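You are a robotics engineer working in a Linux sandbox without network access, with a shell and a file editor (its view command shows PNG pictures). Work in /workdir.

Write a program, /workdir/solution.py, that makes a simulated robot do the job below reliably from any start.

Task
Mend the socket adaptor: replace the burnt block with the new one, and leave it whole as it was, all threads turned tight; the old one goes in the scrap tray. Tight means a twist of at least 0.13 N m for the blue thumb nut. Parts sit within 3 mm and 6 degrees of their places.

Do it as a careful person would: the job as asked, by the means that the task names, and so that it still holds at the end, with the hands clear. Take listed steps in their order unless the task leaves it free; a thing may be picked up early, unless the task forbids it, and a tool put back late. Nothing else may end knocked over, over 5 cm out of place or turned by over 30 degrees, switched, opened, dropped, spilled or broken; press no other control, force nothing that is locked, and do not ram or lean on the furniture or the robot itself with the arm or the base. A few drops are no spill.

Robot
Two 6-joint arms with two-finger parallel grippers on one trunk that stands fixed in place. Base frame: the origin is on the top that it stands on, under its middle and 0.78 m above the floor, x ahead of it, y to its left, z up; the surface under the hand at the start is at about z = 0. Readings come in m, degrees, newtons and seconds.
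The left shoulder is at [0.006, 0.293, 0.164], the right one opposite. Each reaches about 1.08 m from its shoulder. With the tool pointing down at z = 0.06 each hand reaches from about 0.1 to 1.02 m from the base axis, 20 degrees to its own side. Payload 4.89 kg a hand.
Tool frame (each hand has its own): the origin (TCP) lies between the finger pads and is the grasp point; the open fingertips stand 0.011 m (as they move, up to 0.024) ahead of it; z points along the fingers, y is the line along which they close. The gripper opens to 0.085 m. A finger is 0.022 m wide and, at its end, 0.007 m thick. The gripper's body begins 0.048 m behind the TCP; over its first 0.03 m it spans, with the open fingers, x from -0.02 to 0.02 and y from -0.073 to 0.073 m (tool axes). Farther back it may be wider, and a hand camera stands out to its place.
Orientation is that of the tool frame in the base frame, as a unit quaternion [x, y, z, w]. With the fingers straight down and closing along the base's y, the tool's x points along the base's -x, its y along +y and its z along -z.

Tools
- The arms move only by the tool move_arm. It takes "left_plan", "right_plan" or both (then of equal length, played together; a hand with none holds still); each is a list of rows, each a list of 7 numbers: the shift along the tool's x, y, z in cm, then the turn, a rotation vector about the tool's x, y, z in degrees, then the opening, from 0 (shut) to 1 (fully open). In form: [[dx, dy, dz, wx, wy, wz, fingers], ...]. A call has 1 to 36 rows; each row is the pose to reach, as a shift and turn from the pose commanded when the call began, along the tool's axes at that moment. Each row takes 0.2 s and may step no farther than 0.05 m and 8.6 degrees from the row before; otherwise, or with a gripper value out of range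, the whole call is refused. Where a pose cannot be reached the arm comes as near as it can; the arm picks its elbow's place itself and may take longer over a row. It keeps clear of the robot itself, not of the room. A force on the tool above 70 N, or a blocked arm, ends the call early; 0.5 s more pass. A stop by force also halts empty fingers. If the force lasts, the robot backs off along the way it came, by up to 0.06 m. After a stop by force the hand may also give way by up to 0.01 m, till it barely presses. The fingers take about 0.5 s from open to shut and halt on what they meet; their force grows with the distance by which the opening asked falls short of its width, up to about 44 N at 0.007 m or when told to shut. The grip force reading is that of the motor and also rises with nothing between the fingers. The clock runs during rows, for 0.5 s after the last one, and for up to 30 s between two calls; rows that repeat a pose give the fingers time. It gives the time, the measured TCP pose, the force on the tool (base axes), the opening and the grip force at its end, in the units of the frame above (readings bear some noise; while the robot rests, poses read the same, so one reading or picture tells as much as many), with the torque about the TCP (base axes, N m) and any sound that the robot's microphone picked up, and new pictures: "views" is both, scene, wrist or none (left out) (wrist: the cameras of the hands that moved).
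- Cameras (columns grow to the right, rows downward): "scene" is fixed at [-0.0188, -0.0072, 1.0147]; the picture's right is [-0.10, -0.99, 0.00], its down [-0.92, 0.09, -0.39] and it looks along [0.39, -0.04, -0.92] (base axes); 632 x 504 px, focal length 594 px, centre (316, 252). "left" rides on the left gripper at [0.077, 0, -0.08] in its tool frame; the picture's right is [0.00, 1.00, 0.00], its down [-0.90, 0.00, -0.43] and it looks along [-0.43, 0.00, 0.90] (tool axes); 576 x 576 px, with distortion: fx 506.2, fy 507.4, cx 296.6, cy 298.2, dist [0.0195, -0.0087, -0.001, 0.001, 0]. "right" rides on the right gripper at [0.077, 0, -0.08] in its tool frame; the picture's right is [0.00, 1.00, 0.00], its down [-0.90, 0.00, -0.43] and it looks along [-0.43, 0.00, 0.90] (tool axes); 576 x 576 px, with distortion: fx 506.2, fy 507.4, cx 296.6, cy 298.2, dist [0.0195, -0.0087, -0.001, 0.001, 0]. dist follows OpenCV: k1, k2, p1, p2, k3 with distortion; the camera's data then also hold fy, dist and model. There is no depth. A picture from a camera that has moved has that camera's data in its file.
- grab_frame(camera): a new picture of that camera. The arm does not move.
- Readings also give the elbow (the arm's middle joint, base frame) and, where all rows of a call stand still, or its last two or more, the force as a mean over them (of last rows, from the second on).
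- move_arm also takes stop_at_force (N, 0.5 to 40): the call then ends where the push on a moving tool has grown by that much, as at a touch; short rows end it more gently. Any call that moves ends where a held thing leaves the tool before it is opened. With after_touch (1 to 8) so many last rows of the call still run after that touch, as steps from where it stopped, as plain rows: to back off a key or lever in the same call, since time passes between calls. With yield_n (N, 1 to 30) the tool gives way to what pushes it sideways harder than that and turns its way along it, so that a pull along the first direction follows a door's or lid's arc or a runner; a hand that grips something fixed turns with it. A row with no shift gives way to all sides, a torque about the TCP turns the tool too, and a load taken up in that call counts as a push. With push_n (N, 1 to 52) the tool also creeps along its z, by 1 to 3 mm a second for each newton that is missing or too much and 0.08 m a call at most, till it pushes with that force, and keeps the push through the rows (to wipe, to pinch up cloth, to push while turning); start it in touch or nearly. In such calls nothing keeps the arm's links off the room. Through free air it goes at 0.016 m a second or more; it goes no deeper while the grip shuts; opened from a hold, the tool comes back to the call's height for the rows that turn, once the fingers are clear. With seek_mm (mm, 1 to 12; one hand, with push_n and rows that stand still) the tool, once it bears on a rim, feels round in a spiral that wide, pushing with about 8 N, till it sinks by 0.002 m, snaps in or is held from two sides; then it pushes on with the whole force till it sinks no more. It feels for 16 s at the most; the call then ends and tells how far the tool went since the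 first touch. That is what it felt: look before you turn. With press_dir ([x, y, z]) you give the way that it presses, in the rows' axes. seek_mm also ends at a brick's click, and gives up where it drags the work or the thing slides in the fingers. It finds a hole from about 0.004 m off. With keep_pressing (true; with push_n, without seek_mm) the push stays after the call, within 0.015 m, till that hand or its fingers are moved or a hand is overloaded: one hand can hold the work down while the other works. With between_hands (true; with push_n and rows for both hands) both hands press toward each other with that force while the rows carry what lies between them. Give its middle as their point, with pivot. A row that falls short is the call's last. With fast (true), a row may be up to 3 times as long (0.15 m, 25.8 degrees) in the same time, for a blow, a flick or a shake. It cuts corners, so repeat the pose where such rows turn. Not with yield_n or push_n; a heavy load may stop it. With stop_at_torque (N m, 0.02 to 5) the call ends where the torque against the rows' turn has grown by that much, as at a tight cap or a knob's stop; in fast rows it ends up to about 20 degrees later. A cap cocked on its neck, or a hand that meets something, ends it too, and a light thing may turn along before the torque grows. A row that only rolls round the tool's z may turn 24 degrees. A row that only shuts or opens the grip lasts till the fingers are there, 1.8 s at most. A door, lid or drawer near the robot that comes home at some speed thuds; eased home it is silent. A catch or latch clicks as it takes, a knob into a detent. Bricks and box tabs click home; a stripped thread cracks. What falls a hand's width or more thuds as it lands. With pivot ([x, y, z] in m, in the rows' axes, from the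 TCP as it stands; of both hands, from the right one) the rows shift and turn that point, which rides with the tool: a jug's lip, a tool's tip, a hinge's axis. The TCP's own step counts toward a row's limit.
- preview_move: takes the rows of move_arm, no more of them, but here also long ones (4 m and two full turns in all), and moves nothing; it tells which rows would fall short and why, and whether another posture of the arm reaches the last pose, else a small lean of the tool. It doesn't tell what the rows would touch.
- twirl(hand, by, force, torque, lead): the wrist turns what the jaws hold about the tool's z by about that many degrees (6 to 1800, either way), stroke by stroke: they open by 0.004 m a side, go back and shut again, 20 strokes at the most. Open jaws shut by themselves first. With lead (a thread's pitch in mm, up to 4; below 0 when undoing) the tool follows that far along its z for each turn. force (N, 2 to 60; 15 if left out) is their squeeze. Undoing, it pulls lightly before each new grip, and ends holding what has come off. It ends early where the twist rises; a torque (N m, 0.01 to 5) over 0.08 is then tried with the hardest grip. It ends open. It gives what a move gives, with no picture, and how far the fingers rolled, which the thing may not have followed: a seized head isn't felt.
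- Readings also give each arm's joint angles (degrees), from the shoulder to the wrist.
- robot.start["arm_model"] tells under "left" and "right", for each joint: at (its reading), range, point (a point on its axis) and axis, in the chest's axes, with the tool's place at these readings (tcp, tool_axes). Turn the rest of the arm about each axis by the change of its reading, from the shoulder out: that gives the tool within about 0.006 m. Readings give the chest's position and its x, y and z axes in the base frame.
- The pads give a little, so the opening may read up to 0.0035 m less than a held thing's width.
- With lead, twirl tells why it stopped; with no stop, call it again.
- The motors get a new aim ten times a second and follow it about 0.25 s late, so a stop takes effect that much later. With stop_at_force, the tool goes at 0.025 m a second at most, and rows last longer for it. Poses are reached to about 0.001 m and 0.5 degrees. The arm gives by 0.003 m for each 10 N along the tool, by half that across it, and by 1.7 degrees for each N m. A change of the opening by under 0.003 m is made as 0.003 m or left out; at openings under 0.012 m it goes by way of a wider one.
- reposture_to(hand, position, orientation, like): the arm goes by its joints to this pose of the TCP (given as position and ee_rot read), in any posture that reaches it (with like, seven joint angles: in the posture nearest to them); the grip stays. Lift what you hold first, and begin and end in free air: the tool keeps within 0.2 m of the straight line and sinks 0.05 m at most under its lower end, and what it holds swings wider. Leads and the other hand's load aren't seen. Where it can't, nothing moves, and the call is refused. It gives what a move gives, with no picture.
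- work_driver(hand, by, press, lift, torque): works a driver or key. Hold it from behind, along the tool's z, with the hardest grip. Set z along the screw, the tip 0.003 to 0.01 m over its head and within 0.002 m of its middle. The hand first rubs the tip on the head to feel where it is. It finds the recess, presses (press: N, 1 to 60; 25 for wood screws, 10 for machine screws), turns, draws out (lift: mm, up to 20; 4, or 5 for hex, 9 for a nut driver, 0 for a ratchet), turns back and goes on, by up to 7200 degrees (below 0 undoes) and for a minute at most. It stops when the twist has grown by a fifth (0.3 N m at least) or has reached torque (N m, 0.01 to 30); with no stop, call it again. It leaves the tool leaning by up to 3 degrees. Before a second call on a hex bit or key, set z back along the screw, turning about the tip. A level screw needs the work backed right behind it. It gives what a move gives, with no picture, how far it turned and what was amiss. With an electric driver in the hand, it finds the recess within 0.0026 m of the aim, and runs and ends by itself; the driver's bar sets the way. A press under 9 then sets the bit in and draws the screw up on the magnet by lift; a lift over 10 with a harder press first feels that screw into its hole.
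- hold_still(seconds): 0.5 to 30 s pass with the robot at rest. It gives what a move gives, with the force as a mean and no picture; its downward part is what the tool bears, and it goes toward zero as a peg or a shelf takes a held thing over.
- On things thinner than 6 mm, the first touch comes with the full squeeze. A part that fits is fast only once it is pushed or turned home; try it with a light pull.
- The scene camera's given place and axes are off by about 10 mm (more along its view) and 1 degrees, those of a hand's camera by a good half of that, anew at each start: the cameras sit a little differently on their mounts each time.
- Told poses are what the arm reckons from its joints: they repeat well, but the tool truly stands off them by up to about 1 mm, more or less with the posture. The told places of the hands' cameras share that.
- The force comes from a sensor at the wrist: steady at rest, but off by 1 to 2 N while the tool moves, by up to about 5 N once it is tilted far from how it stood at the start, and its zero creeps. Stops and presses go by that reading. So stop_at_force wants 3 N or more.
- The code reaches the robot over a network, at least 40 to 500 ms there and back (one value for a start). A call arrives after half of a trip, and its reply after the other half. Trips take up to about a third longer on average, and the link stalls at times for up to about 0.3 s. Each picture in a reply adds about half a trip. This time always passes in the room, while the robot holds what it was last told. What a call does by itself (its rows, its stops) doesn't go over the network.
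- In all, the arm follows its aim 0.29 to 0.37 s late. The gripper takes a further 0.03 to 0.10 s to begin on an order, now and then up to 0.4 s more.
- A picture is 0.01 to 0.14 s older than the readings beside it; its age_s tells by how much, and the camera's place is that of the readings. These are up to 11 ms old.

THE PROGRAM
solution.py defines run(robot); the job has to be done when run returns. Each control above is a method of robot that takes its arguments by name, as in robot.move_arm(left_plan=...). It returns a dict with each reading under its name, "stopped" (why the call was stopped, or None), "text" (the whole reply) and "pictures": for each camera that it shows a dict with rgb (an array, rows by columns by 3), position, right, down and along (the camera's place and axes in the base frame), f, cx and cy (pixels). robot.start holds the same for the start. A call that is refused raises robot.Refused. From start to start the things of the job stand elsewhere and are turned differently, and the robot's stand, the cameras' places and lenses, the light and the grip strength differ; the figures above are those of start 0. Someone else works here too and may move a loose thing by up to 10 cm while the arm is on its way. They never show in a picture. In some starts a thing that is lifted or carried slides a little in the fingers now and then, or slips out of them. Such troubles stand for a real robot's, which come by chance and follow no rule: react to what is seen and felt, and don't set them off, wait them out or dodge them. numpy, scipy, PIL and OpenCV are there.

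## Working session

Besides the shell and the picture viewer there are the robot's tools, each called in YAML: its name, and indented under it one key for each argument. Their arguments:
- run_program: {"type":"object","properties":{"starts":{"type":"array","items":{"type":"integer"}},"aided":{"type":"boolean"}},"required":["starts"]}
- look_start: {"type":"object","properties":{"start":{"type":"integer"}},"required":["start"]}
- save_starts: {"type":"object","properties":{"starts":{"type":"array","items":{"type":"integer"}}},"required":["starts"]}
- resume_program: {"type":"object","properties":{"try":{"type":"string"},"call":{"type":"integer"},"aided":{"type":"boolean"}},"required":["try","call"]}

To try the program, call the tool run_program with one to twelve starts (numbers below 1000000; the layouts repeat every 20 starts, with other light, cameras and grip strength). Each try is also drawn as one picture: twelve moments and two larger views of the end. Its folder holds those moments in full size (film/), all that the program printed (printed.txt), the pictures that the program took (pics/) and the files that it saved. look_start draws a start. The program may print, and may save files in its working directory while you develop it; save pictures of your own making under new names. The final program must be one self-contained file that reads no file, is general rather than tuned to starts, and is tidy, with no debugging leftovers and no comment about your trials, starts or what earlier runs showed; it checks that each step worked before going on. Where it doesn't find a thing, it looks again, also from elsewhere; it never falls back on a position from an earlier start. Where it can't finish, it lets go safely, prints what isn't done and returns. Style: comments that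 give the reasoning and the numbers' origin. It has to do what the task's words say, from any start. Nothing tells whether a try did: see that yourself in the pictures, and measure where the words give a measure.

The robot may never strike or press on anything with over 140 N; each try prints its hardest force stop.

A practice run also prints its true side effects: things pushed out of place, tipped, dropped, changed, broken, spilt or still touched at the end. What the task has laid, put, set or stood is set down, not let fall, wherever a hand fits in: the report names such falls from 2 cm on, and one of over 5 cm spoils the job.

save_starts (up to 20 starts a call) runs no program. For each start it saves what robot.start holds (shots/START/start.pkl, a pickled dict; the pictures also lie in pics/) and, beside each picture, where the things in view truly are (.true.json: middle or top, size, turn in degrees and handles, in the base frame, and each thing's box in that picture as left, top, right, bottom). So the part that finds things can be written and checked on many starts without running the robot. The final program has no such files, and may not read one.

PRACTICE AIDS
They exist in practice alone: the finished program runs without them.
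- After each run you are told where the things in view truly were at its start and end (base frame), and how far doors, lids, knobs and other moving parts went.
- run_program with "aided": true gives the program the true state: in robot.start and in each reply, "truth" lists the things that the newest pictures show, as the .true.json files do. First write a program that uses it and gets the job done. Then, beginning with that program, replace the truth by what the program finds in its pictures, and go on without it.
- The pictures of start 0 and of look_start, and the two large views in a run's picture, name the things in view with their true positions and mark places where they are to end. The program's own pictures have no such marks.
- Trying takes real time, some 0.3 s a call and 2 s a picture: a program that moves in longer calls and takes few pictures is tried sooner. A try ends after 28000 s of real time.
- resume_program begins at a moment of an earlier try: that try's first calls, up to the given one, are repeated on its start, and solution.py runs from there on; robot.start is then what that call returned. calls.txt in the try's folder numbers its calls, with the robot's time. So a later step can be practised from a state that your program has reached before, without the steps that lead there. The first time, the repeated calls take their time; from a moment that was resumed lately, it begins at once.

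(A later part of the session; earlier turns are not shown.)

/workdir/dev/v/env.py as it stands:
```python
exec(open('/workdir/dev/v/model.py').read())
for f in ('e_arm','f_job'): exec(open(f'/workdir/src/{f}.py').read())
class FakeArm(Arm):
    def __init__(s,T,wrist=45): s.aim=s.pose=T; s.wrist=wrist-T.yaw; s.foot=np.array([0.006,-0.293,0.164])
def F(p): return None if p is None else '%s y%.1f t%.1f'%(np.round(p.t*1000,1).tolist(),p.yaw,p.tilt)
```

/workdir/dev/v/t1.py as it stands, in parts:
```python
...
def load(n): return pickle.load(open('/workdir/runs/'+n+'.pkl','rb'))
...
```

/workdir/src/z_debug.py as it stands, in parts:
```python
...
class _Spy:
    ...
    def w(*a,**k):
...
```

run_program:
  starts: [140,141,144,148,153,157,142,143]
  aided: true

```text
start 140: the program ran to its end; ended at 666 s after 350 calls; force stops 0; side effects: none; picture: runs/025_start140/film.png
truly, at the start (base frame, m): new block middle [0.265, -0.195, 0.02], turned -90.0 degrees; socket adaptor cover middle [0.285, -0.01, 0.079], turned -90.0 degrees; blue thumb nut middle [0.285, 0.046, 0.102], turned -90.0 degrees; blue thumb nut middle [0.285, -0.066, 0.102], turned -90.0 degrees; scrap tray top [0.37, -0.195, 0.013], turned -90.0 degrees; spray head middle [0.574, -0.465, 0.111], turned 152.0 degrees; leaflet middle [0.58, 0.1, 0.133], turned -90.0 degrees; spray nozzle middle [0.618, -0.488, 0.199], turned to 90.0 degrees (shut 0.0, open 90.0); heat dial middle [0.624, -0.264, 0.101], turned to 0.0 degrees (shut 0.0, open 270.0); spray trigger middle [0.607, -0.483, 0.162], turned to -0.0 degrees (shut 0.0, open 20.0); red iron middle [0.642, -0.221, 0.129], turned 150.0 degrees; purple spray bottle middle [0.571, -0.464, 0.081], turned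 152.0 degrees; iron cord middle [0.805, 0.017, 0.079]; scrap tray middle [0.37, -0.195, 0.023], turned -90.0 degrees; socket adaptor base middle [0.285, -0.01, 0.06], turned -90.0 degrees; iron plug middle [0.885, 0.192, 0.085], turned -81.0 degrees
truly, at the end (base frame, m): red guard plate middle [0.285, -0.01, 0.079], turned -90.0 degrees; socket adaptor cover middle [0.284, -0.011, 0.079], turned -91.0 degrees; blue thumb nut middle [0.285, 0.046, 0.102], turned -22.0 degrees; blue thumb nut middle [0.284, -0.066, 0.102], turned 81.0 degrees; burnt block middle [0.371, -0.195, 0.024], turned -90.0 degrees; scrap tray top [0.37, -0.195, 0.013], turned -90.0 degrees; socket adaptor base middle [0.285, -0.01, 0.06], turned -90.0 degrees; socket repair board middle [0.295, -0.07, 0.028], turned -90.0 degrees; scrap tray middle [0.37, -0.195, 0.023], turned -90.0 degrees
truly, parts that move: spray nozzle turns from 0 (shut) to 90 (open) degrees: 90 at the start, 90 to 90 on the way, 90 at the end; heat dial turns from 0 (shut) to 270 (open) degrees: 0 at the start, 0 to 0 on the way, 0 at the end; spray trigger turns from 0 (shut) to 20 (open) degrees: -0 at the start, -0 to -0 on the way, -0 at the end; left brass key turns from -60 (shut) to 60 (open) degrees: -60 at the start, -60 to -60 on the way, -60 at the end; right brass key turns from -60 (shut) to 60 (open) degrees: -60 at the start, -60 to -60 on the way, -60 at the end
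A nut was tightened with 0.24 N m.
A nut was tightened with 0.25 N m.
The adaptor is mended and the burnt block is in the scrap tray.
calls 320 clock 665.7 wall 1514 began 04:25:56

start 141: the program ran to its end; ended at 752 s after 459 calls; force stops 0; side effects: none; picture: runs/025_start141/film.png
truly, at the start (base frame, m): new block middle [0.315, -0.145, 0.02], turned -90.0 degrees; socket adaptor cover middle [0.335, 0.04, 0.079], turned -90.0 degrees; blue thumb nut middle [0.335, 0.096, 0.102], turned -90.0 degrees; blue thumb nut middle [0.335, -0.016, 0.102], turned -90.0 degrees; scrap tray top [0.42, -0.145, 0.013], turned -90.0 degrees; leaflet middle [0.63, 0.15, 0.133], turned -90.0 degrees; spray head middle [0.624, -0.415, 0.111], turned 152.0 degrees; heat dial middle [0.674, -0.214, 0.101], turned to 0.0 degrees (shut 0.0, open 270.0); spray trigger middle [0.657, -0.433, 0.162], turned to -0.0 degrees (shut 0.0, open 20.0); red iron middle [0.692, -0.171, 0.129], turned 150.0 degrees; purple spray bottle middle [0.621, -0.414, 0.081], turned 152.0 degrees; iron cord middle [0.855, 0.067, 0.079]; scrap tray middle [0.42, -0.145, 0.023], turned -90.0 degrees; hanging socket middle [0.915, 0.244, 0.044], turned -81.0 degrees; socket adaptor base middle [0.335, 0.04, 0.06], turned -90.0 degrees; socket repair board middle [0.345, -0.02, 0.028], turned -90.0 degrees
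truly, at the end (base frame, m): red guard plate middle [0.335, 0.039, 0.079], turned -91.0 degrees; socket adaptor cover middle [0.336, 0.039, 0.079], turned -91.0 degrees; blue thumb nut middle [0.336, 0.095, 0.102], turned 36.0 degrees; blue thumb nut middle [0.334, -0.017, 0.102], turned -11.0 degrees; burnt block middle [0.421, -0.137, 0.024], turned -90.0 degrees; scrap tray top [0.42, -0.145, 0.013], turned -90.0 degrees; socket adaptor base middle [0.335, 0.039, 0.06], turned -91.0 degrees; socket repair board middle [0.345, -0.02, 0.028], turned -90.0 degrees; scrap tray middle [0.42, -0.145, 0.023], turned -90.0 degrees
truly, parts that move: heat dial turns from 0 (shut) to 270 (open) degrees: 0 at the start, 0 to 0 on the way, 0 at the end; spray trigger turns from 0 (shut) to 20 (open) degrees: -0 at the start, -0 to -0 on the way, -0 at the end
A nut was tightened with 0.23 N m.
A nut was tightened with 0.26 N m.
The adaptor is mended and the burnt block is in the scrap tray.
calls 402 clock 751.9 wall 1627 began 04:25:56

start 144: the program ran to its end; ended at 718 s after 357 calls; force stops 0; side effects: none; picture: runs/025_start144/film.png
truly, at the start (base frame, m): new block middle [0.315, -0.095, 0.02], turned -90.0 degrees; socket adaptor cover middle [0.335, 0.09, 0.079], turned -90.0 degrees; blue thumb nut middle [0.335, 0.146, 0.102], turned -90.0 degrees; blue thumb nut middle [0.335, 0.034, 0.102], turned -90.0 degrees; scrap tray top [0.42, -0.095, 0.013], turned -90.0 degrees; spray head middle [0.624, -0.365, 0.111], turned 152.0 degrees; heat dial middle [0.674, -0.163, 0.101], turned to 0.0 degrees (shut 0.0, open 270.0); red iron middle [0.692, -0.121, 0.129], turned 150.0 degrees; spray trigger middle [0.657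, -0.383, 0.162], turned to -0.0 degrees (shut 0.0, open 20.0); scrap tray middle [0.42, -0.095, 0.023], turned -90.0 degrees; purple spray bottle middle [0.621, -0.363, 0.081], turned 152.0 degrees; leaflet middle [0.63, 0.2, 0.133], turned -90.0 degrees; socket adaptor base middle [0.335, 0.09, 0.06], turned -90.0 degrees; socket repair board middle [0.345, 0.03, 0.028], turned -90.0 degrees
truly, at the end (base frame, m): red guard plate middle [0.335, 0.09, 0.079], turned -91.0 degrees; socket adaptor cover middle [0.335, 0.089, 0.079], turned -90.0 degrees; blue thumb nut middle [0.336, 0.146, 0.102], turned -58.0 degrees; blue thumb nut middle [0.335, 0.034, 0.102], turned 99.0 degrees; burnt block middle [0.421, -0.088, 0.024], turned -90.0 degrees; scrap tray top [0.42, -0.095, 0.013], turned -90.0 degrees; socket adaptor base middle [0.335, 0.09, 0.06], turned -91.0 degrees; socket repair board middle [0.345, 0.03, 0.028], turned -90.0 degrees; scrap tray middle [0.42, -0.095, 0.023], turned -90.0 degrees
truly, parts that move: heat dial turns from 0 (shut) to 270 (open) degrees: 0 at the start, 0 to 0 on the way, 0 at the end; spray trigger turns from 0 (shut) to 20 (open) degrees: -0 at the start, -0 to -0 on the way, -0 at the end; left brass key turns from -60 (shut) to 60 (open) degrees: -60 at the start, -60 to -60 on the way, -60 at the end; right brass key turns from -60 (shut) to 60 (open) degrees: -60 at the start, -60 to -60 on the way, -60 at the end
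A nut was tightened with 0.24 N m.
A nut was tightened with 0.26 N m.
The adaptor is mended and the burnt block is in the scrap tray.
calls 327 clock 717.7 wall 1607 began 04:26:32

start 148: the program ran to its end; ended at 556 s after 347 calls; force stops 0; side effects: none; picture: runs/025_start148/film.png
truly, at the start (base frame, m): new block middle [0.315, -0.195, 0.02], turned -90.0 degrees; socket adaptor cover middle [0.335, -0.01, 0.079], turned -90.0 degrees; blue thumb nut middle [0.335, 0.046, 0.102], turned -90.0 degrees; blue thumb nut middle [0.335, -0.066, 0.102], turned -90.0 degrees; scrap tray top [0.42, -0.195, 0.013], turned -90.0 degrees; spray head middle [0.624, -0.465, 0.111], turned 152.0 degrees; leaflet middle [0.63, 0.1, 0.133], turned -90.0 degrees; spray nozzle middle [0.668, -0.488, 0.199], turned to 90.0 degrees (shut 0.0, open 90.0); heat dial middle [0.674, -0.264, 0.101], turned to 0.0 degrees (shut 0.0, open 270.0); purple spray bottle middle [0.621, -0.464, 0.081], turned 152.0 degrees; red iron middle [0.692, -0.221, 0.129], turned 150.0 degrees; socket adaptor base middle [0.335, -0.01, 0.06], turned -90.0 degrees; scrap tray middle [0.42, -0.195, 0.023], turned -90.0 degrees; socket repair board middle [0.345, -0.07, 0.028], turned -90.0 degrees; iron cord middle [0.855, 0.017, 0.079]; folded blue jersey middle [0.405, -0.698, 0.093], turned -91.0 degrees
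truly, at the end (base frame, m): new block middle [0.334, -0.011, 0.064], turned -90.0 degrees; red guard plate middle [0.335, -0.011, 0.079], turned -90.0 degrees; socket adaptor cover middle [0.425, 0.057, 0.026], turned -88.0 degrees; blue thumb nut middle [0.215, 0.039, 0.015], turned -143.0 degrees; blue thumb nut middle [0.217, -0.16, 0.015], turned 54.0 degrees; burnt block middle [0.421, -0.193, 0.024], turned -89.0 degrees; scrap tray top [0.42, -0.195, 0.013], turned -90.0 degrees; socket adaptor base middle [0.334, -0.01, 0.06], turned -90.0 degrees; leaflet middle [0.63, 0.1, 0.133], turned -90.0 degrees; socket repair board middle [0.345, -0.07, 0.028], turned -90.0 degrees; scrap tray middle [0.42, -0.195, 0.023], turned -90.0 degrees
truly, parts that move: spray nozzle turns from 0 (shut) to 90 (open) degrees: 90 at the start, 90 to 90 on the way, 90 at the end; heat dial turns from 0 (shut) to 270 (open) degrees: 0 at the start, 0 to 0 on the way, 0 at the end
The cover slipped out of the fingers.
Stopped, because the cover could not be taken. Not done: put back the cover; put on and tighten the first nut; put on and tighten the second nut; check the result.
calls 288 clock 555.5 wall 945 began 04:25:56

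start 153: the program ran to its end; ended at 739 s after 352 calls; force stops 0; side effects: none; picture: runs/025_start153/film.png
truly, at the start (base frame, m): new block middle [0.315, -0.045, 0.02], turned -90.0 degrees; socket adaptor cover middle [0.335, 0.14, 0.079], turned -90.0 degrees; blue thumb nut middle [0.335, 0.196, 0.102], turned -90.0 degrees; blue thumb nut middle [0.335, 0.084, 0.102], turned -90.0 degrees; scrap tray top [0.42, -0.045, 0.013], turned -90.0 degrees; scrap tray middle [0.42, -0.045, 0.023], turned -90.0 degrees; heat dial middle [0.674, -0.114, 0.101], turned to 0.0 degrees (shut 0.0, open 270.0); red iron middle [0.692, -0.071, 0.129], turned 150.0 degrees; socket adaptor base middle [0.335, 0.14, 0.06], turned -90.0 degrees; socket repair board middle [0.345, 0.08, 0.028], turned -90.0 degrees; spray head middle [0.624, -0.315, 0.111], turned 152.0 degrees; leaflet middle [0.63, 0.25, 0.133], turned -90.0 degrees; spray trigger middle [0.657, -0.333, 0.162], turned to -0.0 degrees (shut 0.0, open 20.0); purple spray bottle middle [0.621, -0.314, 0.081], turned 152.0 degrees
truly, at the end (base frame, m): red guard plate middle [0.335, 0.139, 0.079], turned -90.0 degrees; socket adaptor cover middle [0.335, 0.14, 0.079], turned -91.0 degrees; blue thumb nut middle [0.336, 0.196, 0.102], turned 55.0 degrees; blue thumb nut middle [0.334, 0.084, 0.102], turned 84.0 degrees; burnt block middle [0.42, -0.041, 0.024], turned -90.0 degrees; scrap tray top [0.42, -0.045, 0.013], turned -90.0 degrees; socket adaptor base middle [0.335, 0.14, 0.06], turned -91.0 degrees; socket repair board middle [0.345, 0.08, 0.028], turned -90.0 degrees; scrap tray middle [0.42, -0.045, 0.023], turned -90.0 degrees
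truly, parts that move: heat dial turns from 0 (shut) to 270 (open) degrees: 0 at the start, 0 to 0 on the way, 0 at the end; spray trigger turns from 0 (shut) to 20 (open) degrees: -0 at the start, -0 to -0 on the way, -0 at the end; right brass key turns from -60 (shut) to 60 (open) degrees: -60 at the start, -60 to -60 on the way, -60 at the end
A nut was tightened with 0.25 N m.
A nut was tightened with 0.23 N m.
The adaptor is mended and the burnt block is in the scrap tray.
calls 322 clock 738.6 wall 1684 began 04:26:33

start 157: the program ran to its end; ended at 701 s after 369 calls; force stops 0; side effects: none; picture: runs/025_start157/film.png
truly, at the start (base frame, m): new block middle [0.315, -0.045, 0.02], turned -90.0 degrees; socket adaptor cover middle [0.335, 0.14, 0.079], turned -90.0 degrees; blue thumb nut middle [0.335, 0.196, 0.102], turned -90.0 degrees; blue thumb nut middle [0.335, 0.084, 0.102], turned -90.0 degrees; scrap tray top [0.42, -0.045, 0.013], turned -90.0 degrees; spray head middle [0.624, -0.315, 0.111], turned 152.0 degrees; leaflet middle [0.63, 0.25, 0.133], turned -90.0 degrees; heat dial middle [0.674, -0.113, 0.101], turned to 0.0 degrees (shut 0.0, open 270.0); scrap tray middle [0.42, -0.045, 0.023], turned -90.0 degrees; red iron middle [0.692, -0.071, 0.129], turned 150.0 degrees; purple spray bottle middle [0.621, -0.313, 0.081], turned 152.0 degrees; socket adaptor base middle [0.335, 0.14, 0.06], turned -90.0 degrees; socket repair board middle [0.345, 0.08, 0.028], turned -90.0 degrees
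truly, at the end (base frame, m): red guard plate middle [0.335, 0.14, 0.079], turned -91.0 degrees; socket adaptor cover middle [0.335, 0.141, 0.079], turned -91.0 degrees; blue thumb nut middle [0.335, 0.196, 0.102], turned 43.0 degrees; blue thumb nut middle [0.334, 0.084, 0.102], turned -143.0 degrees; burnt block middle [0.42, -0.036, 0.024], turned -89.0 degrees; scrap tray top [0.42, -0.045, 0.013], turned -90.0 degrees; socket adaptor base middle [0.335, 0.14, 0.06], turned -91.0 degrees; socket repair board middle [0.345, 0.08, 0.028], turned -90.0 degrees; scrap tray middle [0.42, -0.045, 0.023], turned -90.0 degrees
truly, parts that move: heat dial turns from 0 (shut) to 270 (open) degrees: 0 at the start, 0 to 0 on the way, 0 at the end
A nut was tightened with 0.24 N m.
A nut was tightened with 0.25 N m.
The adaptor is mended and the burnt block is in the scrap tray.
calls 336 clock 700.7 wall 1609 began 04:26:33

start 142: the program ran to its end; ended at 746 s after 359 calls; force stops 0; side effects: none; picture: runs/025_start142/film.png
truly, at the start (base frame, m): new block middle [0.315, -0.145, 0.02], turned -90.0 degrees; socket adaptor cover middle [0.335, 0.04, 0.079], turned -90.0 degrees; blue thumb nut middle [0.335, 0.096, 0.102], turned -90.0 degrees; blue thumb nut middle [0.335, -0.016, 0.102], turned -90.0 degrees; scrap tray top [0.42, -0.145, 0.013], turned -90.0 degrees; heat dial middle [0.674, -0.214, 0.101], turned to 0.0 degrees (shut 0.0, open 270.0); spray head middle [0.624, -0.415, 0.111], turned 152.0 degrees; red iron middle [0.692, -0.171, 0.129], turned 150.0 degrees; spray nozzle middle [0.668, -0.438, 0.199], turned to 90.0 degrees (shut 0.0, open 90.0); leaflet middle [0.63, 0.15, 0.133], turned -90.0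 degrees; purple spray bottle middle [0.621, -0.414, 0.081], turned 152.0 degrees; scrap tray middle [0.42, -0.145, 0.023], turned -90.0 degrees; socket adaptor base middle [0.335, 0.04, 0.06], turned -90.0 degrees; socket repair board middle [0.345, -0.02, 0.028], turned -90.0 degrees; iron cord middle [0.855, 0.067, 0.079]
truly, at the end (base frame, m): red guard plate middle [0.335, 0.04, 0.079], turned -90.0 degrees; socket adaptor cover middle [0.336, 0.041, 0.079], turned -91.0 degrees; blue thumb nut middle [0.336, 0.096, 0.102], turned -29.0 degrees; blue thumb nut middle [0.334, -0.016, 0.102], turned 91.0 degrees; burnt block middle [0.42, -0.145, 0.024], turned -90.0 degrees; scrap tray top [0.42, -0.145, 0.013], turned -90.0 degrees; socket adaptor base middle [0.335, 0.04, 0.06], turned -91.0 degrees; socket repair board middle [0.345, -0.02, 0.028], turned -90.0 degrees; scrap tray middle [0.42, -0.145, 0.023], turned -90.0 degrees
truly, parts that move: heat dial turns from 0 (shut) to 270 (open) degrees: 0 at the start, 0 to 0 on the way, 0 at the end; spray nozzle turns from 0 (shut) to 90 (open) degrees: 90 at the start, 90 to 90 on the way, 90 at the end; left brass key turns from -60 (shut) to 60 (open) degrees: -60 at the start, -60 to -60 on the way, -60 at the end; right brass key turns from -60 (shut) to 60 (open) degrees: -60 at the start, -60 to -60 on the way, -60 at the end
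The guard plate slipped out of the fingers.
A nut was tightened with 0.24 N m.
A nut was tightened with 0.24 N m.
The adaptor is mended and the burnt block is in the scrap tray.
calls 327 clock 744.9 wall 1654 began 04:26:34

start 143: the program ran to its end; ended at 738 s after 357 calls; force stops 0; side effects: none; picture: runs/025_start143/film.png
truly, at the start (base frame, m): new block middle [0.315, -0.145, 0.02], turned -90.0 degrees; socket adaptor cover middle [0.335, 0.04, 0.079], turned -90.0 degrees; blue thumb nut middle [0.335, 0.096, 0.102], turned -90.0 degrees; blue thumb nut middle [0.335, -0.016, 0.102], turned -90.0 degrees; scrap tray top [0.42, -0.145, 0.013], turned -90.0 degrees; spray head middle [0.624, -0.415, 0.111], turned 152.0 degrees; spray nozzle middle [0.668, -0.438, 0.199], turned to 90.0 degrees (shut 0.0, open 90.0); spray trigger middle [0.657, -0.433, 0.162], turned to -0.0 degrees (shut 0.0, open 20.0); leaflet middle [0.63, 0.15, 0.133], turned -90.0 degrees; heat dial middle [0.674, -0.214, 0.101], turned to 0.0 degrees (shut 0.0, open 270.0); red iron middle [0.692, -0.171, 0.129], turned 150.0 degrees; purple spray bottle middle [0.621, -0.414, 0.081], turned 152.0 degrees; scrap tray middle [0.42, -0.145, 0.023], turned -90.0 degrees; socket adaptor base middle [0.335, 0.04, 0.06], turned -90.0 degrees; iron cord middle [0.855, 0.067, 0.079]
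truly, at the end (base frame, m): red guard plate middle [0.335, 0.039, 0.079], turned -91.0 degrees; socket adaptor cover middle [0.335, 0.039, 0.079], turned -91.0 degrees; blue thumb nut middle [0.335, 0.096, 0.102], turned -15.0 degrees; blue thumb nut middle [0.334, -0.016, 0.102], turned 94.0 degrees; burnt block middle [0.421, -0.143, 0.024], turned -90.0 degrees; scrap tray top [0.42, -0.145, 0.013], turned -90.0 degrees; socket adaptor base middle [0.335, 0.04, 0.06], turned -90.0 degrees; socket repair board middle [0.345, -0.02, 0.028], turned -90.0 degrees; scrap tray middle [0.42, -0.145, 0.023], turned -90.0 degrees
truly, parts that move: spray nozzle turns from 0 (shut) to 90 (open) degrees: 90 at the start, 90 to 90 on the way, 90 at the end; spray trigger turns from 0 (shut) to 20 (open) degrees: -0 at the start, -0 to -0 on the way, -0 at the end; heat dial turns from 0 (shut) to 270 (open) degrees: 0 at the start, 0 to 0 on the way, 0 at the end; left brass key turns from -60 (shut) to 60 (open) degrees: -60 at the start, -60 to -60 on the way, -60 at the end; right brass key turns from -60 (shut) to 60 (open) degrees: -60 at the start, -60 to -60 on the way, -60 at the end
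A nut was tightened with 0.23 N m.
A nut was tightened with 0.24 N m.
The adaptor is mended and the burnt block is in the scrap tray.
calls 324 clock 737.1 wall 1632 began 04:25:56
```

```bash
cd /workdir && n=$(grep -n 'Slipped' runs/025_start148/log.txt | head -1 | cut -d: -f1); sed -n "$((n-14)),$((n+60))p" runs/025_start148/log.txt | cut -c1-250
```

```text
   >> locate <COVER [334.1, -9.7, 96.3] y91.0 t0.0> -> None  
   >> plan_grip <COVER [334.1, -9.7, 96.3] y91.0 t0.0> -> Grip [334.1, -9.7, 94.9] y91.0 t0.0 op70 room16.6  
112 237s [435] move 2  [333.5, -9.5, 148.8] y90.9 t0.3 w70.3 F [0.3, -0.2, 0.0] Mz -0.01 j7 -50.4  
113 240s [438] move 11 {'stop_at_force': 4.0} [333.9, -9.1, 94.6] y90.8 t0.3 w70.3 F [0.2, -0.3, 0.6] Mz 0.02 j7 -50.4  
114 PIC newblo[315, -195, 20] y-90 t0; guapla[335, -10, 79] y-89 t0; adacov[335, -10, 80] y-89 t0; thunut[215, 39, 15] y-143 t0; thunut[217, -160, 15] y54 t0; adabas[335, -10, 60] y-89 t0; scrtra[420, -195, 23] y-90 t0;
   >> find COVER -> [[334.2, -9.8, 96.1] y91.0 t0.1 s0.91 v0.72]  
   >> near <COVER [334.2, -9.8, 96.1] y91.0 t0.0> -> True  
115 242s [444] move 1  [333.9, -9.2, 95.0] y91.0 t0.1 w58.0 F [0.1, -1.0, 0.0] Mz 0.0 j7 -50.4  
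   >> hold <COVER [334.2, -9.8, 96.1] y91.0 t0.0> -> None grasp [0.6, 0.0, -1.1] y-0.0 t0.0 
116 244s [448] move 4  [333.3, -9.6, 157.2] y91.0 t0.1 w58.0 F [0.8, -0.3, -0.8] Mz 0.0 j7 -50.4  
   >> take <COVER [334.2, -9.8, 96.1] y91.0 t0.0> -> True  
   >> pick <COVER [334.2, -9.8, 96.1] y91.0 t0.0> -> None  
   >> free_place <COVER [334.2, -9.8, 96.1] y91.0 t0.0> -> [464.4, 10.3, 42.1] y90.3 t0.0  
117 246s [454] move 5  [465.5, 11.2, 157.5] y90.5 t0.1 w25.2 F [0.5, 0.4, 0.1] Mz -0.02 j7 -56.8 STOP row 5 held thing left the tool 
   !! set_down Slipped()
   >> plan_grip <COVER [465.5, 10.6, 42.1] y90.5 t0.0> -> Grip [465.5, 10.6, 40.7] y90.5 t0.0 op70 room14.2  
118 248s [455] move 2  [465.2, 11.3, 148.4] y90.5 t0.2 w70.0 F [0.5, -1.0, 0.4] Mz 0.0 j7 -56.8  
119 PIC newblo[315, -195, 20] y-90 t0; adacov[456, 11, 26] y-92 t0; thunut[215, 39, 15] y-143 t0; thunut[217, -160, 15] y54 t0; adabas[335, -10, 60] y-90 t0; scrtra[420, -195, 23] y-90 t0;
   >> find COVER -> [[455.4, 11.6, 42.3] y88.5 t0.2 s1.00 v1.00]  
   >> find COVER_BACK -> []  
   >> find COVER_SIDE -> []  
   >> near <COVER [455.4, 11.6, 42.2] y88.5 t0.0> -> True  
   >> locate <COVER [455.4, 11.6, 42.2] y88.5 t0.0> -> None  
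   >> plan_grip <COVER [455.4, 11.6, 42.2] y88.5 t0.0> -> Grip [455.4, 11.6, 40.8] y88.5 t0.0 op70 room11.5  
120 250s [460] move 2  [455.0, 11.2, 149.4] y88.4 t0.2 w70.0 F [0.4, -0.7, 0.1] Mz -0.01 j7 -54.0  
121 256s [465] move 22 {'stop_at_force': 4.0} [455.4, 11.6, 40.4] y88.4 t0.2 w70.0 F [-0.1, -0.3, 0.6] Mz 0.0 j7 -54.0  
122 PIC newblo[315, -195, 20] y-90 t0; adacov[456, 11, 26] y-92 t0; thunut[215, 39, 15] y-143 t0; thunut[217, -160, 15] y54 t0; adabas[335, -10, 60] y-90 t0; scrtra[420, -195, 23] y-90 t0;
   >> find COVER -> [[455.3, 11.9, 42.1] y88.5 t0.2 s0.94 v0.71]  
   >> find COVER_BACK -> []  
   >> near <COVER [455.4, 11.9, 42.1] y88.5 t0.0> -> True  
123 258s [471] move 1  [455.5, 11.7, 40.9] y88.3 t0.1 w58.0 F [-0.2, -0.4, 0.2] Mz 0.0 j7 -54.0  
   >> hold <COVER [455.4, 11.9, 42.1] y88.5 t0.0> -> None grasp [-0.2, 0.0, -1.2] y-0.0 t0.0 
124 260s [475] move 6  [455.2, 11.4, 157.1] y88.3 t0.2 w58.0 F [0.0, -0.3, -0.9] Mz -0.01 j7 -54.0  
   >> take <COVER [455.4, 11.9, 42.1] y88.5 t0.0> -> True  
   >> pick <COVER [455.4, 11.9, 42.1] y88.5 t0.0> -> None  
   >> free_place <COVER [455.4, 11.9, 42.1] y88.5 t0.0> -> [464.4, 10.3, 42.1] y90.3 t0.0  
125 262s [480] move 2  [464.5, 9.7, 156.8] y90.5 t0.1 w58.0 F [-0.2, -0.6, -0.7] Mz 0.0 j7 -56.9  
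126 PIC newblo[315, -195, 20] y-90 t0; adacov[465, 10, 141] y-90 t0; thunut[215, 39, 15] y-143 t0; thunut[217, -160, 15] y54 t0; adabas[335, -10, 60] y-90 t0; scrtra[420, -195, 23] y-90 t0;
   >> find COVER -> [[464.3, 10.2, 158.1] y90.7 t0.1 s0.86 v0.74]  
   >> check_grasp  -> True grasp [-0.5, 0.2, -1.3] y-0.2 t0.1 
127 269s [494] move 27 {'stop_at_force': 3.0} [465.0, 10.2, 40.8] y90.5 t0.1 w58.0 F [0.3, 0.0, 0.4] Mz -0.02 j7 -56.9 STOP row 26 touch 
128 270s [495] move 1  [464.3, 10.6, 40.7] y90.5 t0.1 w70.3 F [0.0, -0.3, -0.4] Mz -0.02 j7 -56.8  
129 272s [497] move 6  [464.3, 9.2, 148.5] y90.5 t0.1 w70.3 F [0.4, -0.2, -0.2] Mz 0.0 j7 -56.9  
   >> set_down  -> True  
   >> plan_grip <PLATE [334.5, -10.0, 83.1] y90.3 t0.0> -> Grip [334.5, -10.0, 99.3] y90.3 t0.0 op44 room11.0  
130 274s [499] move 5  [334.2, -9.8, 149.2] y90.0 t0.5 w44.5 F [1.0, 0.0, -0.6] Mz -0.01 j7 -49.7  
131 PIC newblo[315, -195, 20] y-90 t0; guapla[335, -10, 79] y-89 t0; adacov[465, 10, 26] y-90 t0; thunut[215, 39, 15] y-143 t0; thunut[217, -160, 15] y54 t0; burblo[335, -10, 64] y-89 t0; adabas[335, -10, 60] y-90 t0; scrtra[420, -195, 23] y-90 t0;
   >> find PLATE -> [[333.9, -10.0, 83.6] y91.2 t0.6 s0.99 v1.00]  
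   >> near <PLATE [333.9, -9.9, 83.3] y91.2 t0.0> -> True  
   >> locate <PLATE [333.9, -9.9, 83.3] y91.2 t0.0> -> None  
   >> plan_grip <PLATE [333.9, -9.9, 83.3] y91.2 t0.0> -> Grip [333.9, -9.9, 99.5] y91.2 t0.0 op44 room10.3  
132 275s [501] move 2  [334.5, -9.7, 149.0] y91.0 t0.4 w44.5 F [0.7, -0.1, -0.2] Mz 0.01 j7 -50.7  
133 278s [504] move 10 {'stop_at_force': 4.0} [334.2, -10.0, 99.3] y91.0 t0.4 w44.5 F [0.4, -0.5, 0.2] Mz 0.01 j7 -50.7  
134 PIC newblo[315, -195, 20] y-90 t0; guapla[335, -10, 79] y-89 t0; adacov[465, 10, 26] y-90 t0; thunut[215, 39, 15] y-143 t0; thunut[217, -160, 15] y54 t0; burblo[335, -10, 64] y-89 t0; adabas[335, -10, 60] y-90 t0; scrtra[420, -195, 23] y-90 t0;
   >> find PLATE -> [[334.1, -10.2, 83.6] y91.2 t0.2 s0.98 v1.00]  
   >> near <PLATE [334.0, -10.1, 83.5] y91.2 t0.0> -> True  
135 280s [508] move 1  [333.9, -9.5, 99.5] y91.3 t0.1 w31.9 F [0.5, -0.2, -0.1] Mz -0.02 j7 -50.8  
   >> hold <PLATE [334.0, -10.1, 83.5] y91.2 t0.0> -> None grasp [0.6, 0.0, 16.0] y-0.0 t0.0 
136 281s [511] move 3  [333.5, -10.1, 149.4] y91.3 t0.1 w31.9 F [0.5, 0.1, -0.6] Mz -0.01 j7 -50.8  
   >> take <PLATE [334.0, -10.1, 83.5] y91.2 t0.0> -> True  
   >> pick <PLATE [334.0, -10.1, 83.5] y91.2 t0.0> -> None  
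   >> free_place <PLATE [334.0, -10.1, 83.5] y91.2 t0.0> -> [214.7, -61.0, 17.1] y90.3 t0.0  
137 284s [516] move 5  [214.8, -60.8, 148.5] y90.2 t0.3 w31.9 F [0.4, 0.0, -0.3] Mz -0.02 j7 -43.5  
138 PIC newblo[315, -195, 20] y-90 t0; guapla[215, -61, 129] y-90 t0; adacov[465, 10, 26] y-90 t0; thunut[215, 39, 15] y-143 t0; thunut[217, -160, 15] y54 t0; burblo[335, -10, 64] y-89 t0; adabas[335, -10, 60] y-90 t0; scrtra[420, -195, 23] y-90 t0;
   >> find PLATE -> [[214.7, -60.6, 132.7] y90.2 t0.5 s0.89 v1.00, [214.7, -60.6, 132.7] y90.2 t0.3 s0.89 v1.00]  
   >> check_grasp  -> True grasp [-0.4, 0.1, 16.0] y-0.0 t0.3 
139 290s [527] move 27 {'stop_at_force': 3.0} [214.7, -60.6, 33.1] y90.2 t0.3 w31.9 F [0.1, -0.3, -0.2] Mz 0.01 j7 -43.5 STOP row 26 touch 
140 291s [529] move 1  [214.8, -60.6, 33.0] y90.2 t0.2 w44.5 F [0.3, -0.5, 0.0] Mz 0.0 j7 -43.5  
141 293s [530] move 6  [214.2, -61.8, 149.1] y90.2 t0.2 w44.0 F [0.7, -0.6, -0.3] Mz -0.02 j7 -43.5  
   >> set_down  -> True  
   >> plan_grip <BURNT [334.5, -10.0, 75.1] y90.3 t0.0> -> Grip [334.5, -10.0, 84.6] y90.3 t0.0 op28 room4.5  
142 295s [533] move 5  [334.8, -9.9, 149.2] y90.2 t0.1 w28.0 F [0.0, -0.1, 0.7] Mz -0.02 j7 -49.8  
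143 PIC newblo[315, -195, 20] y-90 t0; guapla[215, -61, 13] y-90 t0; adacov[465, 10, 26] y-90 t0; thunut[215, 39, 15] y-143 t0; thunut[217, -160, 15] y54 t0; burblo[335, -10, 64] y-89 t0; adabas[335, -10, 60] y-90 t0; scrtra[420, -195, 23] y-90 t0;
   >> find BURNT -> [[334.3, -11.0, 77.8] y91.2 t2.2 s0.94 v1.00, [334.2, -3.1, 77.7] y91.1 t2.2 s0.63 v1.00]  
   >> near <BURNT [334.0, -9.9, 74.9] y90.9 t0.0> -> True  
```

View /workdir/runs/025_start148/film.png

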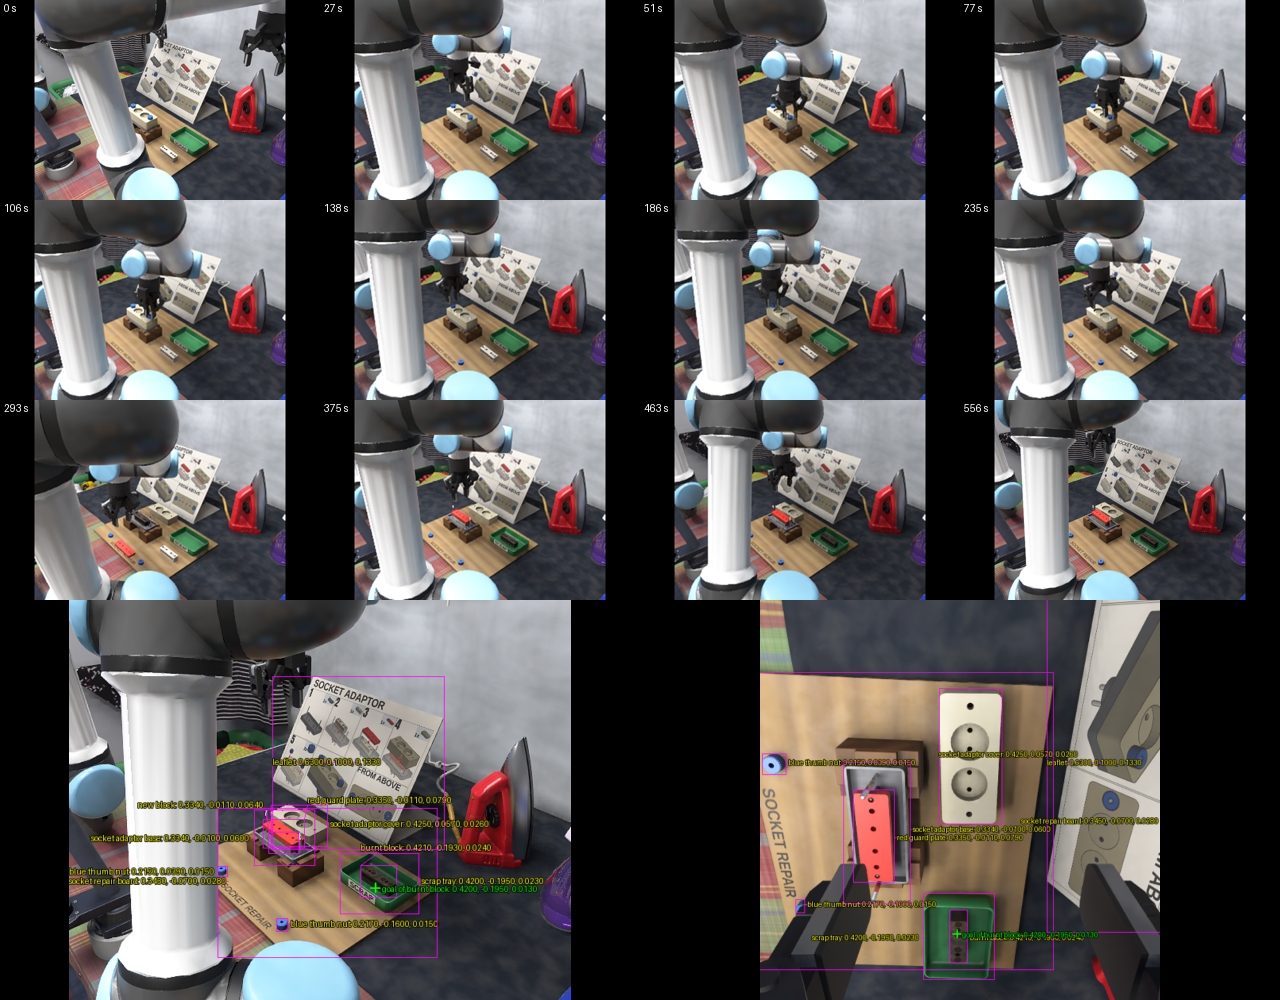

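```bash
cd /workdir && n=$(grep -n 'put_on <PLATE' runs/025_start148/log.txt | head -1 | cut -d: -f1); sed -n "$((n)),$((n+70))p" runs/025_start148/log.txt | cut -c1-250
```

```text
   >> put_on <PLATE [334.0, -10.6, 83.1] y90.3 t0.0> -> True  
   >> plan_grip <COVER [464.8, 10.7, 42.1] y90.6 t0.0> -> Grip [464.8, 10.7, 40.7] y-89.4 t0.0 op70 room14.9  
192 382s [645] move 13  [464.8, 10.9, 148.9] y-89.4 t0.3 w70.3 F [-0.2, -0.4, -0.5] Mz -0.01 j7 123.0  
193 PIC newblo[334, -11, 64] y-90 t0; guapla[335, -11, 79] y-90 t0; adacov[465, 10, 26] y-90 t0; thunut[215, 39, 15] y-143 t0; thunut[217, -160, 15] y54 t0; burblo[421, -193, 24] y-89 t0; adabas[334, -10, 60] y-90 t0; scrtra[420, -195, 23] y-90 t0;
   >> find COVER -> [[464.7, 10.3, 42.6] y90.6 t0.1 s1.00 v1.00]  
   >> near <COVER [464.7, 10.3, 42.6] y90.6 t0.0> -> True  
   >> locate <COVER [464.7, 10.3, 42.6] y90.6 t0.0> -> None  
   >> plan_grip <COVER [464.7, 10.3, 42.6] y90.6 t0.0> -> Grip [464.7, 10.3, 41.2] y-89.4 t0.0 op70 room15.0  
194 384s [648] move 2  [464.7, 10.9, 148.9] y-89.4 t0.3 w70.3 F [0.0, -0.6, -0.4] Mz -0.01 j7 122.9  
195 388s [657] move 22 {'stop_at_force': 4.0} [464.6, 9.9, 57.8] y-89.4 t0.4 w70.3 F [1.0, -0.4, 1.4] Mz -0.04 j7 122.9 STOP row 21 touch 
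196 392s [665] move 14  [463.2, 9.6, 359.8] y-89.4 t0.3 w70.3 F [0.2, -0.5, -0.5] Mz -0.01 j7 123.0  
197 396s [670] move 13  [243.8, -70.1, 359.4] y0.1 t0.4 w85.1 F [1.1, -0.2, 0.0] Mz -0.03 j7 42.5  
198 PIC newblo[334, -11, 64] y-90 t0; guapla[335, -11, 79] y-90 t0; adacov[425, 57, 26] y-88 t0; thunut[215, 39, 15] y-143 t0; thunut[217, -160, 15] y54 t0; burblo[421, -193, 24] y-89 t0; adabas[334, -10, 60] y-90 t0; scrtra[420, -195, 23] y-90 t0;
   >> find COVER -> []  
   >> near <COVER [464.7, 10.3, 42.6] y90.6 t0.0> -> False  
   >> find COVER -> [[423.6, 57.3, 42.0] y-87.7 t0.3 s0.99 v1.00]  
   >> anywhere <COVER [423.3, 57.2, 42.5] y92.3 t0.0> -> True  
   >> find BURNT -> [[420.5, -192.4, 35.6] y91.7 t1.3 s0.98 v1.00, [420.7, -183.8, 35.0] y89.3 t3.5 s0.69 v1.00]  
   >> near <BURNT [420.8, -192.5, 35.2] y91.1 t0.0> -> True  
   >> find TRAY -> [[418.9, -194.5, 37.1] y90.2 t0.0 s0.80 v0.97]  
   >> near <TRAY [418.9, -194.5, 37.1] y90.2 t0.0> -> True  
   >> find NUT -> [[216.9, -161.0, 21.1] y-179.8 t0.0 s0.65 v1.00]  
   >> near <NUT [216.9, -161.0, 21.1] y-179.8 t0.0> -> True  
   >> find NUT -> [[214.1, 38.5, 21.1] y0.3 t0.0 s0.86 v1.00]  
   >> near <NUT [214.1, 38.5, 21.1] y0.3 t0.0> -> True  
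   >> take_stock  -> None  
   >> take_stock  -> None  
   >> take <COVER [423.3, 57.2, 42.5] y92.3 t0.0> -> False  
   >> plan_grip <COVER [423.3, 57.2, 42.5] y92.3 t0.0> -> Grip [421.6, 97.6, 41.1] y-87.7 t0.0 op70 room11.4  
199 400s [677] move 12  [421.7, 97.4, 148.0] y-87.7 t0.2 w70.3 F [-0.5, -0.5, 0.0] Mz 0.0 j7 130.6  
200 PIC newblo[334, -11, 64] y-90 t0; guapla[335, -11, 79] y-90 t0; adacov[425, 57, 26] y-88 t0; thunut[215, 39, 15] y-143 t0; thunut[217, -160, 15] y54 t0; adabas[334, -10, 60] y-90 t0; scrtra[420, -195, 23] y-90 t0;
   >> find COVER -> [[424.3, 57.5, 42.6] y92.3 t0.1 s1.00 v1.00]  
   >> near <COVER [424.3, 57.4, 42.5] y92.3 t0.0> -> True  
   >> locate <COVER [424.3, 57.4, 42.5] y92.3 t0.0> -> None  
   >> plan_grip <COVER [424.3, 57.4, 42.5] y92.3 t0.0> -> Grip [422.7, 97.9, 41.1] y-87.7 t0.0 op70 room11.8  
201 402s [680] move 2  [422.3, 98.5, 148.5] y-87.7 t0.3 w70.3 F [0.2, -0.3, -0.3] Mz -0.02 j7 130.5  
202 407s [686] move 22 {'stop_at_force': 4.0} [422.6, 98.1, 41.0] y-87.7 t0.3 w70.3 F [0.7, -0.2, 0.0] Mz -0.01 j7 130.5  
203 PIC newblo[334, -11, 64] y-90 t0; adacov[425, 57, 26] y-88 t0; thunut[215, 39, 15] y-143 t0; thunut[217, -160, 15] y54 t0; adabas[334, -10, 60] y-90 t0; scrtra[420, -195, 23] y-90 t0;
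   >> find COVER -> []  
   >> near <COVER [424.3, 57.4, 42.5] y92.3 t0.0> -> False  
   >> take <COVER [424.3, 57.4, 42.5] y92.3 t0.0> -> False  
   >> plan_grip <COVER [424.3, 57.4, 42.5] y92.3 t0.0> -> Grip [422.7, 97.9, 41.1] y-87.7 t0.0 op70 room11.8  
204 409s [690] move 6  [422.1, 97.6, 148.5] y-87.7 t0.3 w70.3 F [0.6, -0.2, -0.6] Mz -0.01 j7 130.5  
205 410s [692] move 2  [422.2, 97.7, 148.3] y-87.7 t0.3 w70.3 F [0.7, -0.2, -0.7] Mz -0.02 j7 130.5  
206 PIC newblo[334, -11, 64] y-90 t0; guapla[335, -11, 79] y-90 t0; adacov[425, 57, 26] y-88 t0; thunut[215, 39, 15] y-143 t0; thunut[217, -160, 15] y54 t0; adabas[334, -10, 60] y-90 t0; scrtra[420, -195, 23] y-90 t0;
   >> find COVER -> [[424.2, 57.4, 42.5] y92.3 t0.1 s1.00 v1.00]  
   >> near <COVER [424.2, 57.4, 42.3] y92.3 t0.0> -> True  
   >> locate <COVER [424.2, 57.4, 42.3] y92.3 t0.0> -> None  
   >> plan_grip <COVER [424.2, 57.4, 42.3] y92.3 t0.0> -> Grip [422.6, 97.8, 40.9] y-87.7 t0.0 op70 room11.6  
207 412s [695] move 2  [422.6, 97.9, 148.5] y-87.7 t0.3 w70.3 F [0.8, -0.4, -0.4] Mz 0.0 j7 130.3  
208 417s [702] move 22 {'stop_at_force': 4.0} [423.0, 97.8, 41.1] y-87.7 t0.3 w70.3 F [0.0, 0.1, -0.1] Mz 0.0 j7 130.3  
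209 PIC newblo[334, -11, 64] y-90 t0; adacov[425, 57, 26] y-88 t0; thunut[215, 39, 15] y-143 t0; thunut[217, -160, 15] y54 t0; adabas[334, -10, 60] y-90 t0; scrtra[420, -195, 23] y-90 t0;
   >> find COVER -> []  
   >> near <COVER [424.2, 57.4, 42.3] y92.3 t0.0> -> False  
   >> take <COVER [424.2, 57.4, 42.3] y92.3 t0.0> -> False  
   >> plan_grip <COVER [424.2, 57.4, 42.3] y92.3 t0.0> -> Grip [422.6, 97.8, 40.9] y-87.7 t0.0 op70 room11.6  
210 419s [706] move 6  [422.6, 97.7, 149.2] y-87.7 t0.3 w70.3 F [0.7, 0.0, -1.4] Mz -0.01 j7 130.3  
211 420s [708] move 2  [422.5, 97.7, 149.0] y-87.7 t0.3 w70.3 F [0.7, 0.0, -1.1] Mz -0.01 j7 130.3  
212 PIC newblo[334, -11, 64] y-90 t0; guapla[335, -11, 79] y-90 t0; adacov[425, 57, 26] y-88 t0; thunut[215, 39, 15] y-143 t0; thunut[217, -160, 15] y54 t0; adabas[334, -10, 60] y-90 t0; scrtra[420, -195, 23] y-90 t0;
   >> find COVER -> [[424.2, 57.2, 42.7] y92.3 t0.1 s1.00 v1.00]  
   >> near <COVER [424.2, 57.2, 42.5] y92.3 t0.0> -> True  
   >> locate <COVER [424.2, 57.2, 42.5] y92.3 t0.0> -> None  
   >> plan_grip <COVER [424.2, 57.2, 42.5] y92.3 t0.0> -> Grip [422.6, 97.6, 41.1] y-87.7 t0.0 op70 room11.8  
213 422s [711] move 2  [422.4, 97.7, 149.0] y-87.7 t0.3 w70.3 F [0.3, -0.6, -0.7] Mz -0.01 j7 130.5  
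214 427s [719] move 22 {'stop_at_force': 4.0} [423.1, 97.9, 40.8] y-87.7 t0.3 w70.3 F [1.2, -0.5, 0.7] Mz 0.02 j7 130.5  
215 PIC newblo[334, -11, 64] y-90 t0; adacov[425, 57, 26] y-88 t0; thunut[215, 39, 15] y-143 t0; thunut[217, -160, 15] y54 t0; adabas[334, -10, 60] y-90 t0; scrtra[420, -195, 23] y-90 t0;
   >> find COVER -> []  
   >> near <COVER [424.2, 57.2, 42.5] y92.3 t0.0> -> False  
   >> take <COVER [424.2, 57.2, 42.5] y92.3 t0.0> -> False  
   >> plan_grip <COVER [424.2, 57.2, 42.5] y92.3 t0.0> -> Grip [422.6, 97.6, 41.1] y-87.7 t0.0 op70 room11.8  
216 430s [724] move 6  [422.3, 97.3, 149.3] y-87.7 t0.3 w70.3 F [0.5, 0.2, -1.0] Mz 0.0 j7 130.5  
```

```bash
cd /workdir && cat dev/crops.py | head -30; python3 - <<'E'
import pickle,cv2,numpy as np
ims=[]
for n in (200,203):
    d=pickle.load(open(f'/workdir/runs/025_start148/p{n:03d}.pkl','rb'))
    ims.append(cv2.imdecode(d['pic']['png'],1)[...,::-1])
cv2.imwrite('/workdir/dev/t.png',np.hstack(ims))
E
```

```text
# crops of pictures round a true thing:  crops.py OUT  run:key:tiltmin:tiltmax:half_mm ...
import sys,glob,pickle
exec(open('/workdir/dev/v/env.py').read())
out=[]
for spec in sys.argv[2:]:
    run,key,lo,hi,half,k=spec.split(':'); c=[]
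    for f in sorted(glob.glob('/workdir/runs/%s/p*.pkl'%run)):
        d=pickle.load(open(f,'rb'))
        for t in d['truth'] or []:
            if key in t['name'] and 'centre' in t and float(lo)<=t['tilt']<=float(hi):
                pic=dict(d['pic']); pic['rgb']=cv2.imdecode(pic['png'],1); v=View(pic,d['mount']); p=v.project(np.array(t['centre'])); dist=np.linalg.norm(v.camera.t-t['centre'])
                if 90<p[0]<486 and 60<p[1]<360: c.append((round(dist,2),f,p,pic['rgb'],t))
    c.sort(key=lambda e:e[:2]); used=[]
    for dist,f,p,rgb,t in c:
        if any(np.linalg.norm(p-u)<25 for u in used): continue
        used.append(p); h=float(half)/1000*506/dist
        im=cv2.warpAffine(rgb,np.array([[150/h,0,150-p[0]*150/h],[0,150/h,150-p[1]*150/h]]),(300,300),flags=cv2.INTER_CUBIC)[...,::-1].copy()
        cv2.putText(im,'%s %s t%d'%(run[-3:],f[-8:-4],t['tilt']),(3,14),0,0.5,(0,255,255),1); out.append(im)
        if len(used)>=int(k): break
while len(out)%5: out.append(out[0]*0)
cv2.imwrite(sys.argv[1],np.vstack([np.hstack(out[i:i+5]) for i in range(0,len(out),5)]))
```

View /workdir/dev/t.png

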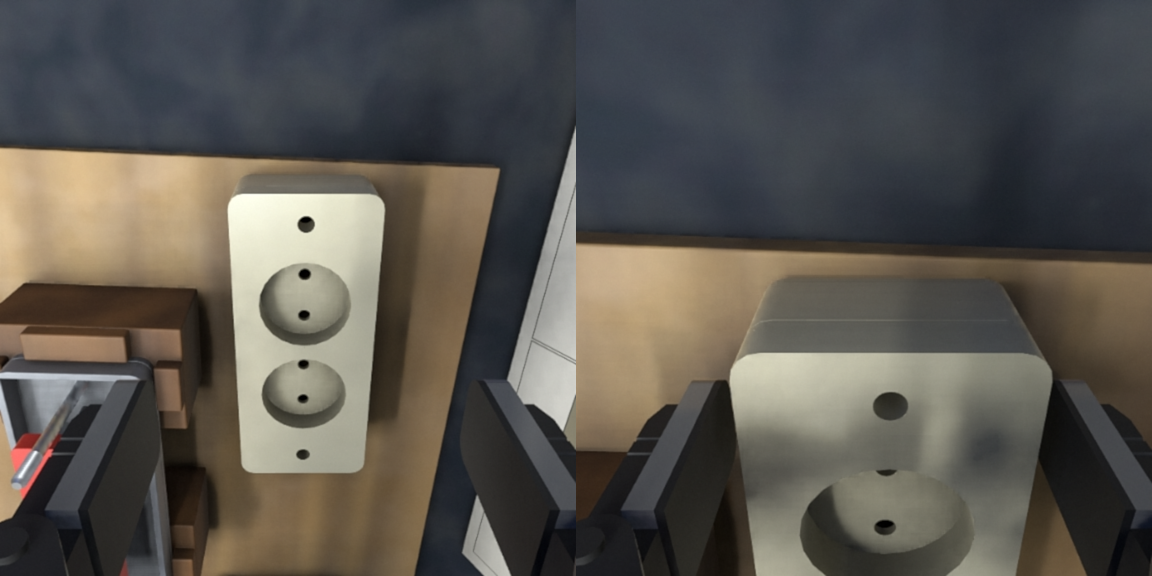

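```bash
cd /workdir && python3 - <<'E'
import re,glob
import numpy as np
nruns=0
for f in sorted(glob.glob('runs/0*/log.txt')):
    run=f.split('/')[1]
    if int(run[:3]) in (19,20,21,22,23): continue
    last={}; held=None; touched=set(); n=0
    for l in open(f):
        if ' PIC ' in l and ';' in l:
            n+=1
            items=re.findall(r'(\w+)\[(-?\d+), (-?\d+), (-?\d+)\] y(-?\d+) t(\d+)',l)
            cur={}
            for nm,x,y,z,ya,t in items: cur.setdefault(nm,[]).append((int(x),int(y),int(z),int(ya),int(t)))
            for nm,vs in cur.items():
                if nm in last and nm not in touched and len(vs)==len(last[nm]):
                    for v in vs:
                        o=min(last[nm],key=lambda o:np.hypot(o[0]-v[0],o[1]-v[1]))
                        d=np.hypot(o[0]-v[0],o[1]-v[1])
                        if 10<d<115 and abs(o[2]-v[2])<12 and v[2]<40: print(run,l.split()[0],nm,o,'->',v,'%.0f'%d)
                last[nm]=vs
        m=re.match(r'\d+ .* w(\d+\.\d)',l)
    nruns+=n>20
print(nruns)
E
```

```text
018_start38 174 guapla (215, 40, 13, -90, 0) -> (262, 107, 13, -90, 0) 82
018_start38 185 guapla (262, 107, 13, -90, 0) -> (232, 107, 13, -89, 0) 30
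018_start40 176 guapla (395, 99, 13, -180, 0) -> (380, 59, 13, -177, 0) 43
018_start41 140 guapla (248, 40, 13, -91, 0) -> (218, 40, 13, -91, 0) 30
018_start45 174 guapla (214, 51, 13, -90, 0) -> (250, 126, 13, -89, 0) 83
018_start45 185 guapla (250, 126, 13, -89, 0) -> (220, 126, 13, -89, 0) 30
018_start48 162 newblo (315, -195, 20, -90, 0) -> (233, -200, 20, -68, 90) 82
018_start48 162 thunut (215, -160, 15, 69, 0) -> (203, -149, 15, 78, 0) 16
025_start141 191 adacov (466, 40, 26, -90, 0) -> (429, 101, 26, -89, 0) 71
025_start143 191 adacov (465, 50, 26, -90, 0) -> (450, -4, 26, -91, 0) 56
025_start148 198 adacov (465, 10, 26, -90, 0) -> (425, 57, 26, -88, 0) 62
025_start157 205 thunut (216, -81, 15, -59, 0) -> (256, -65, 15, 31, 0) 43
24
```

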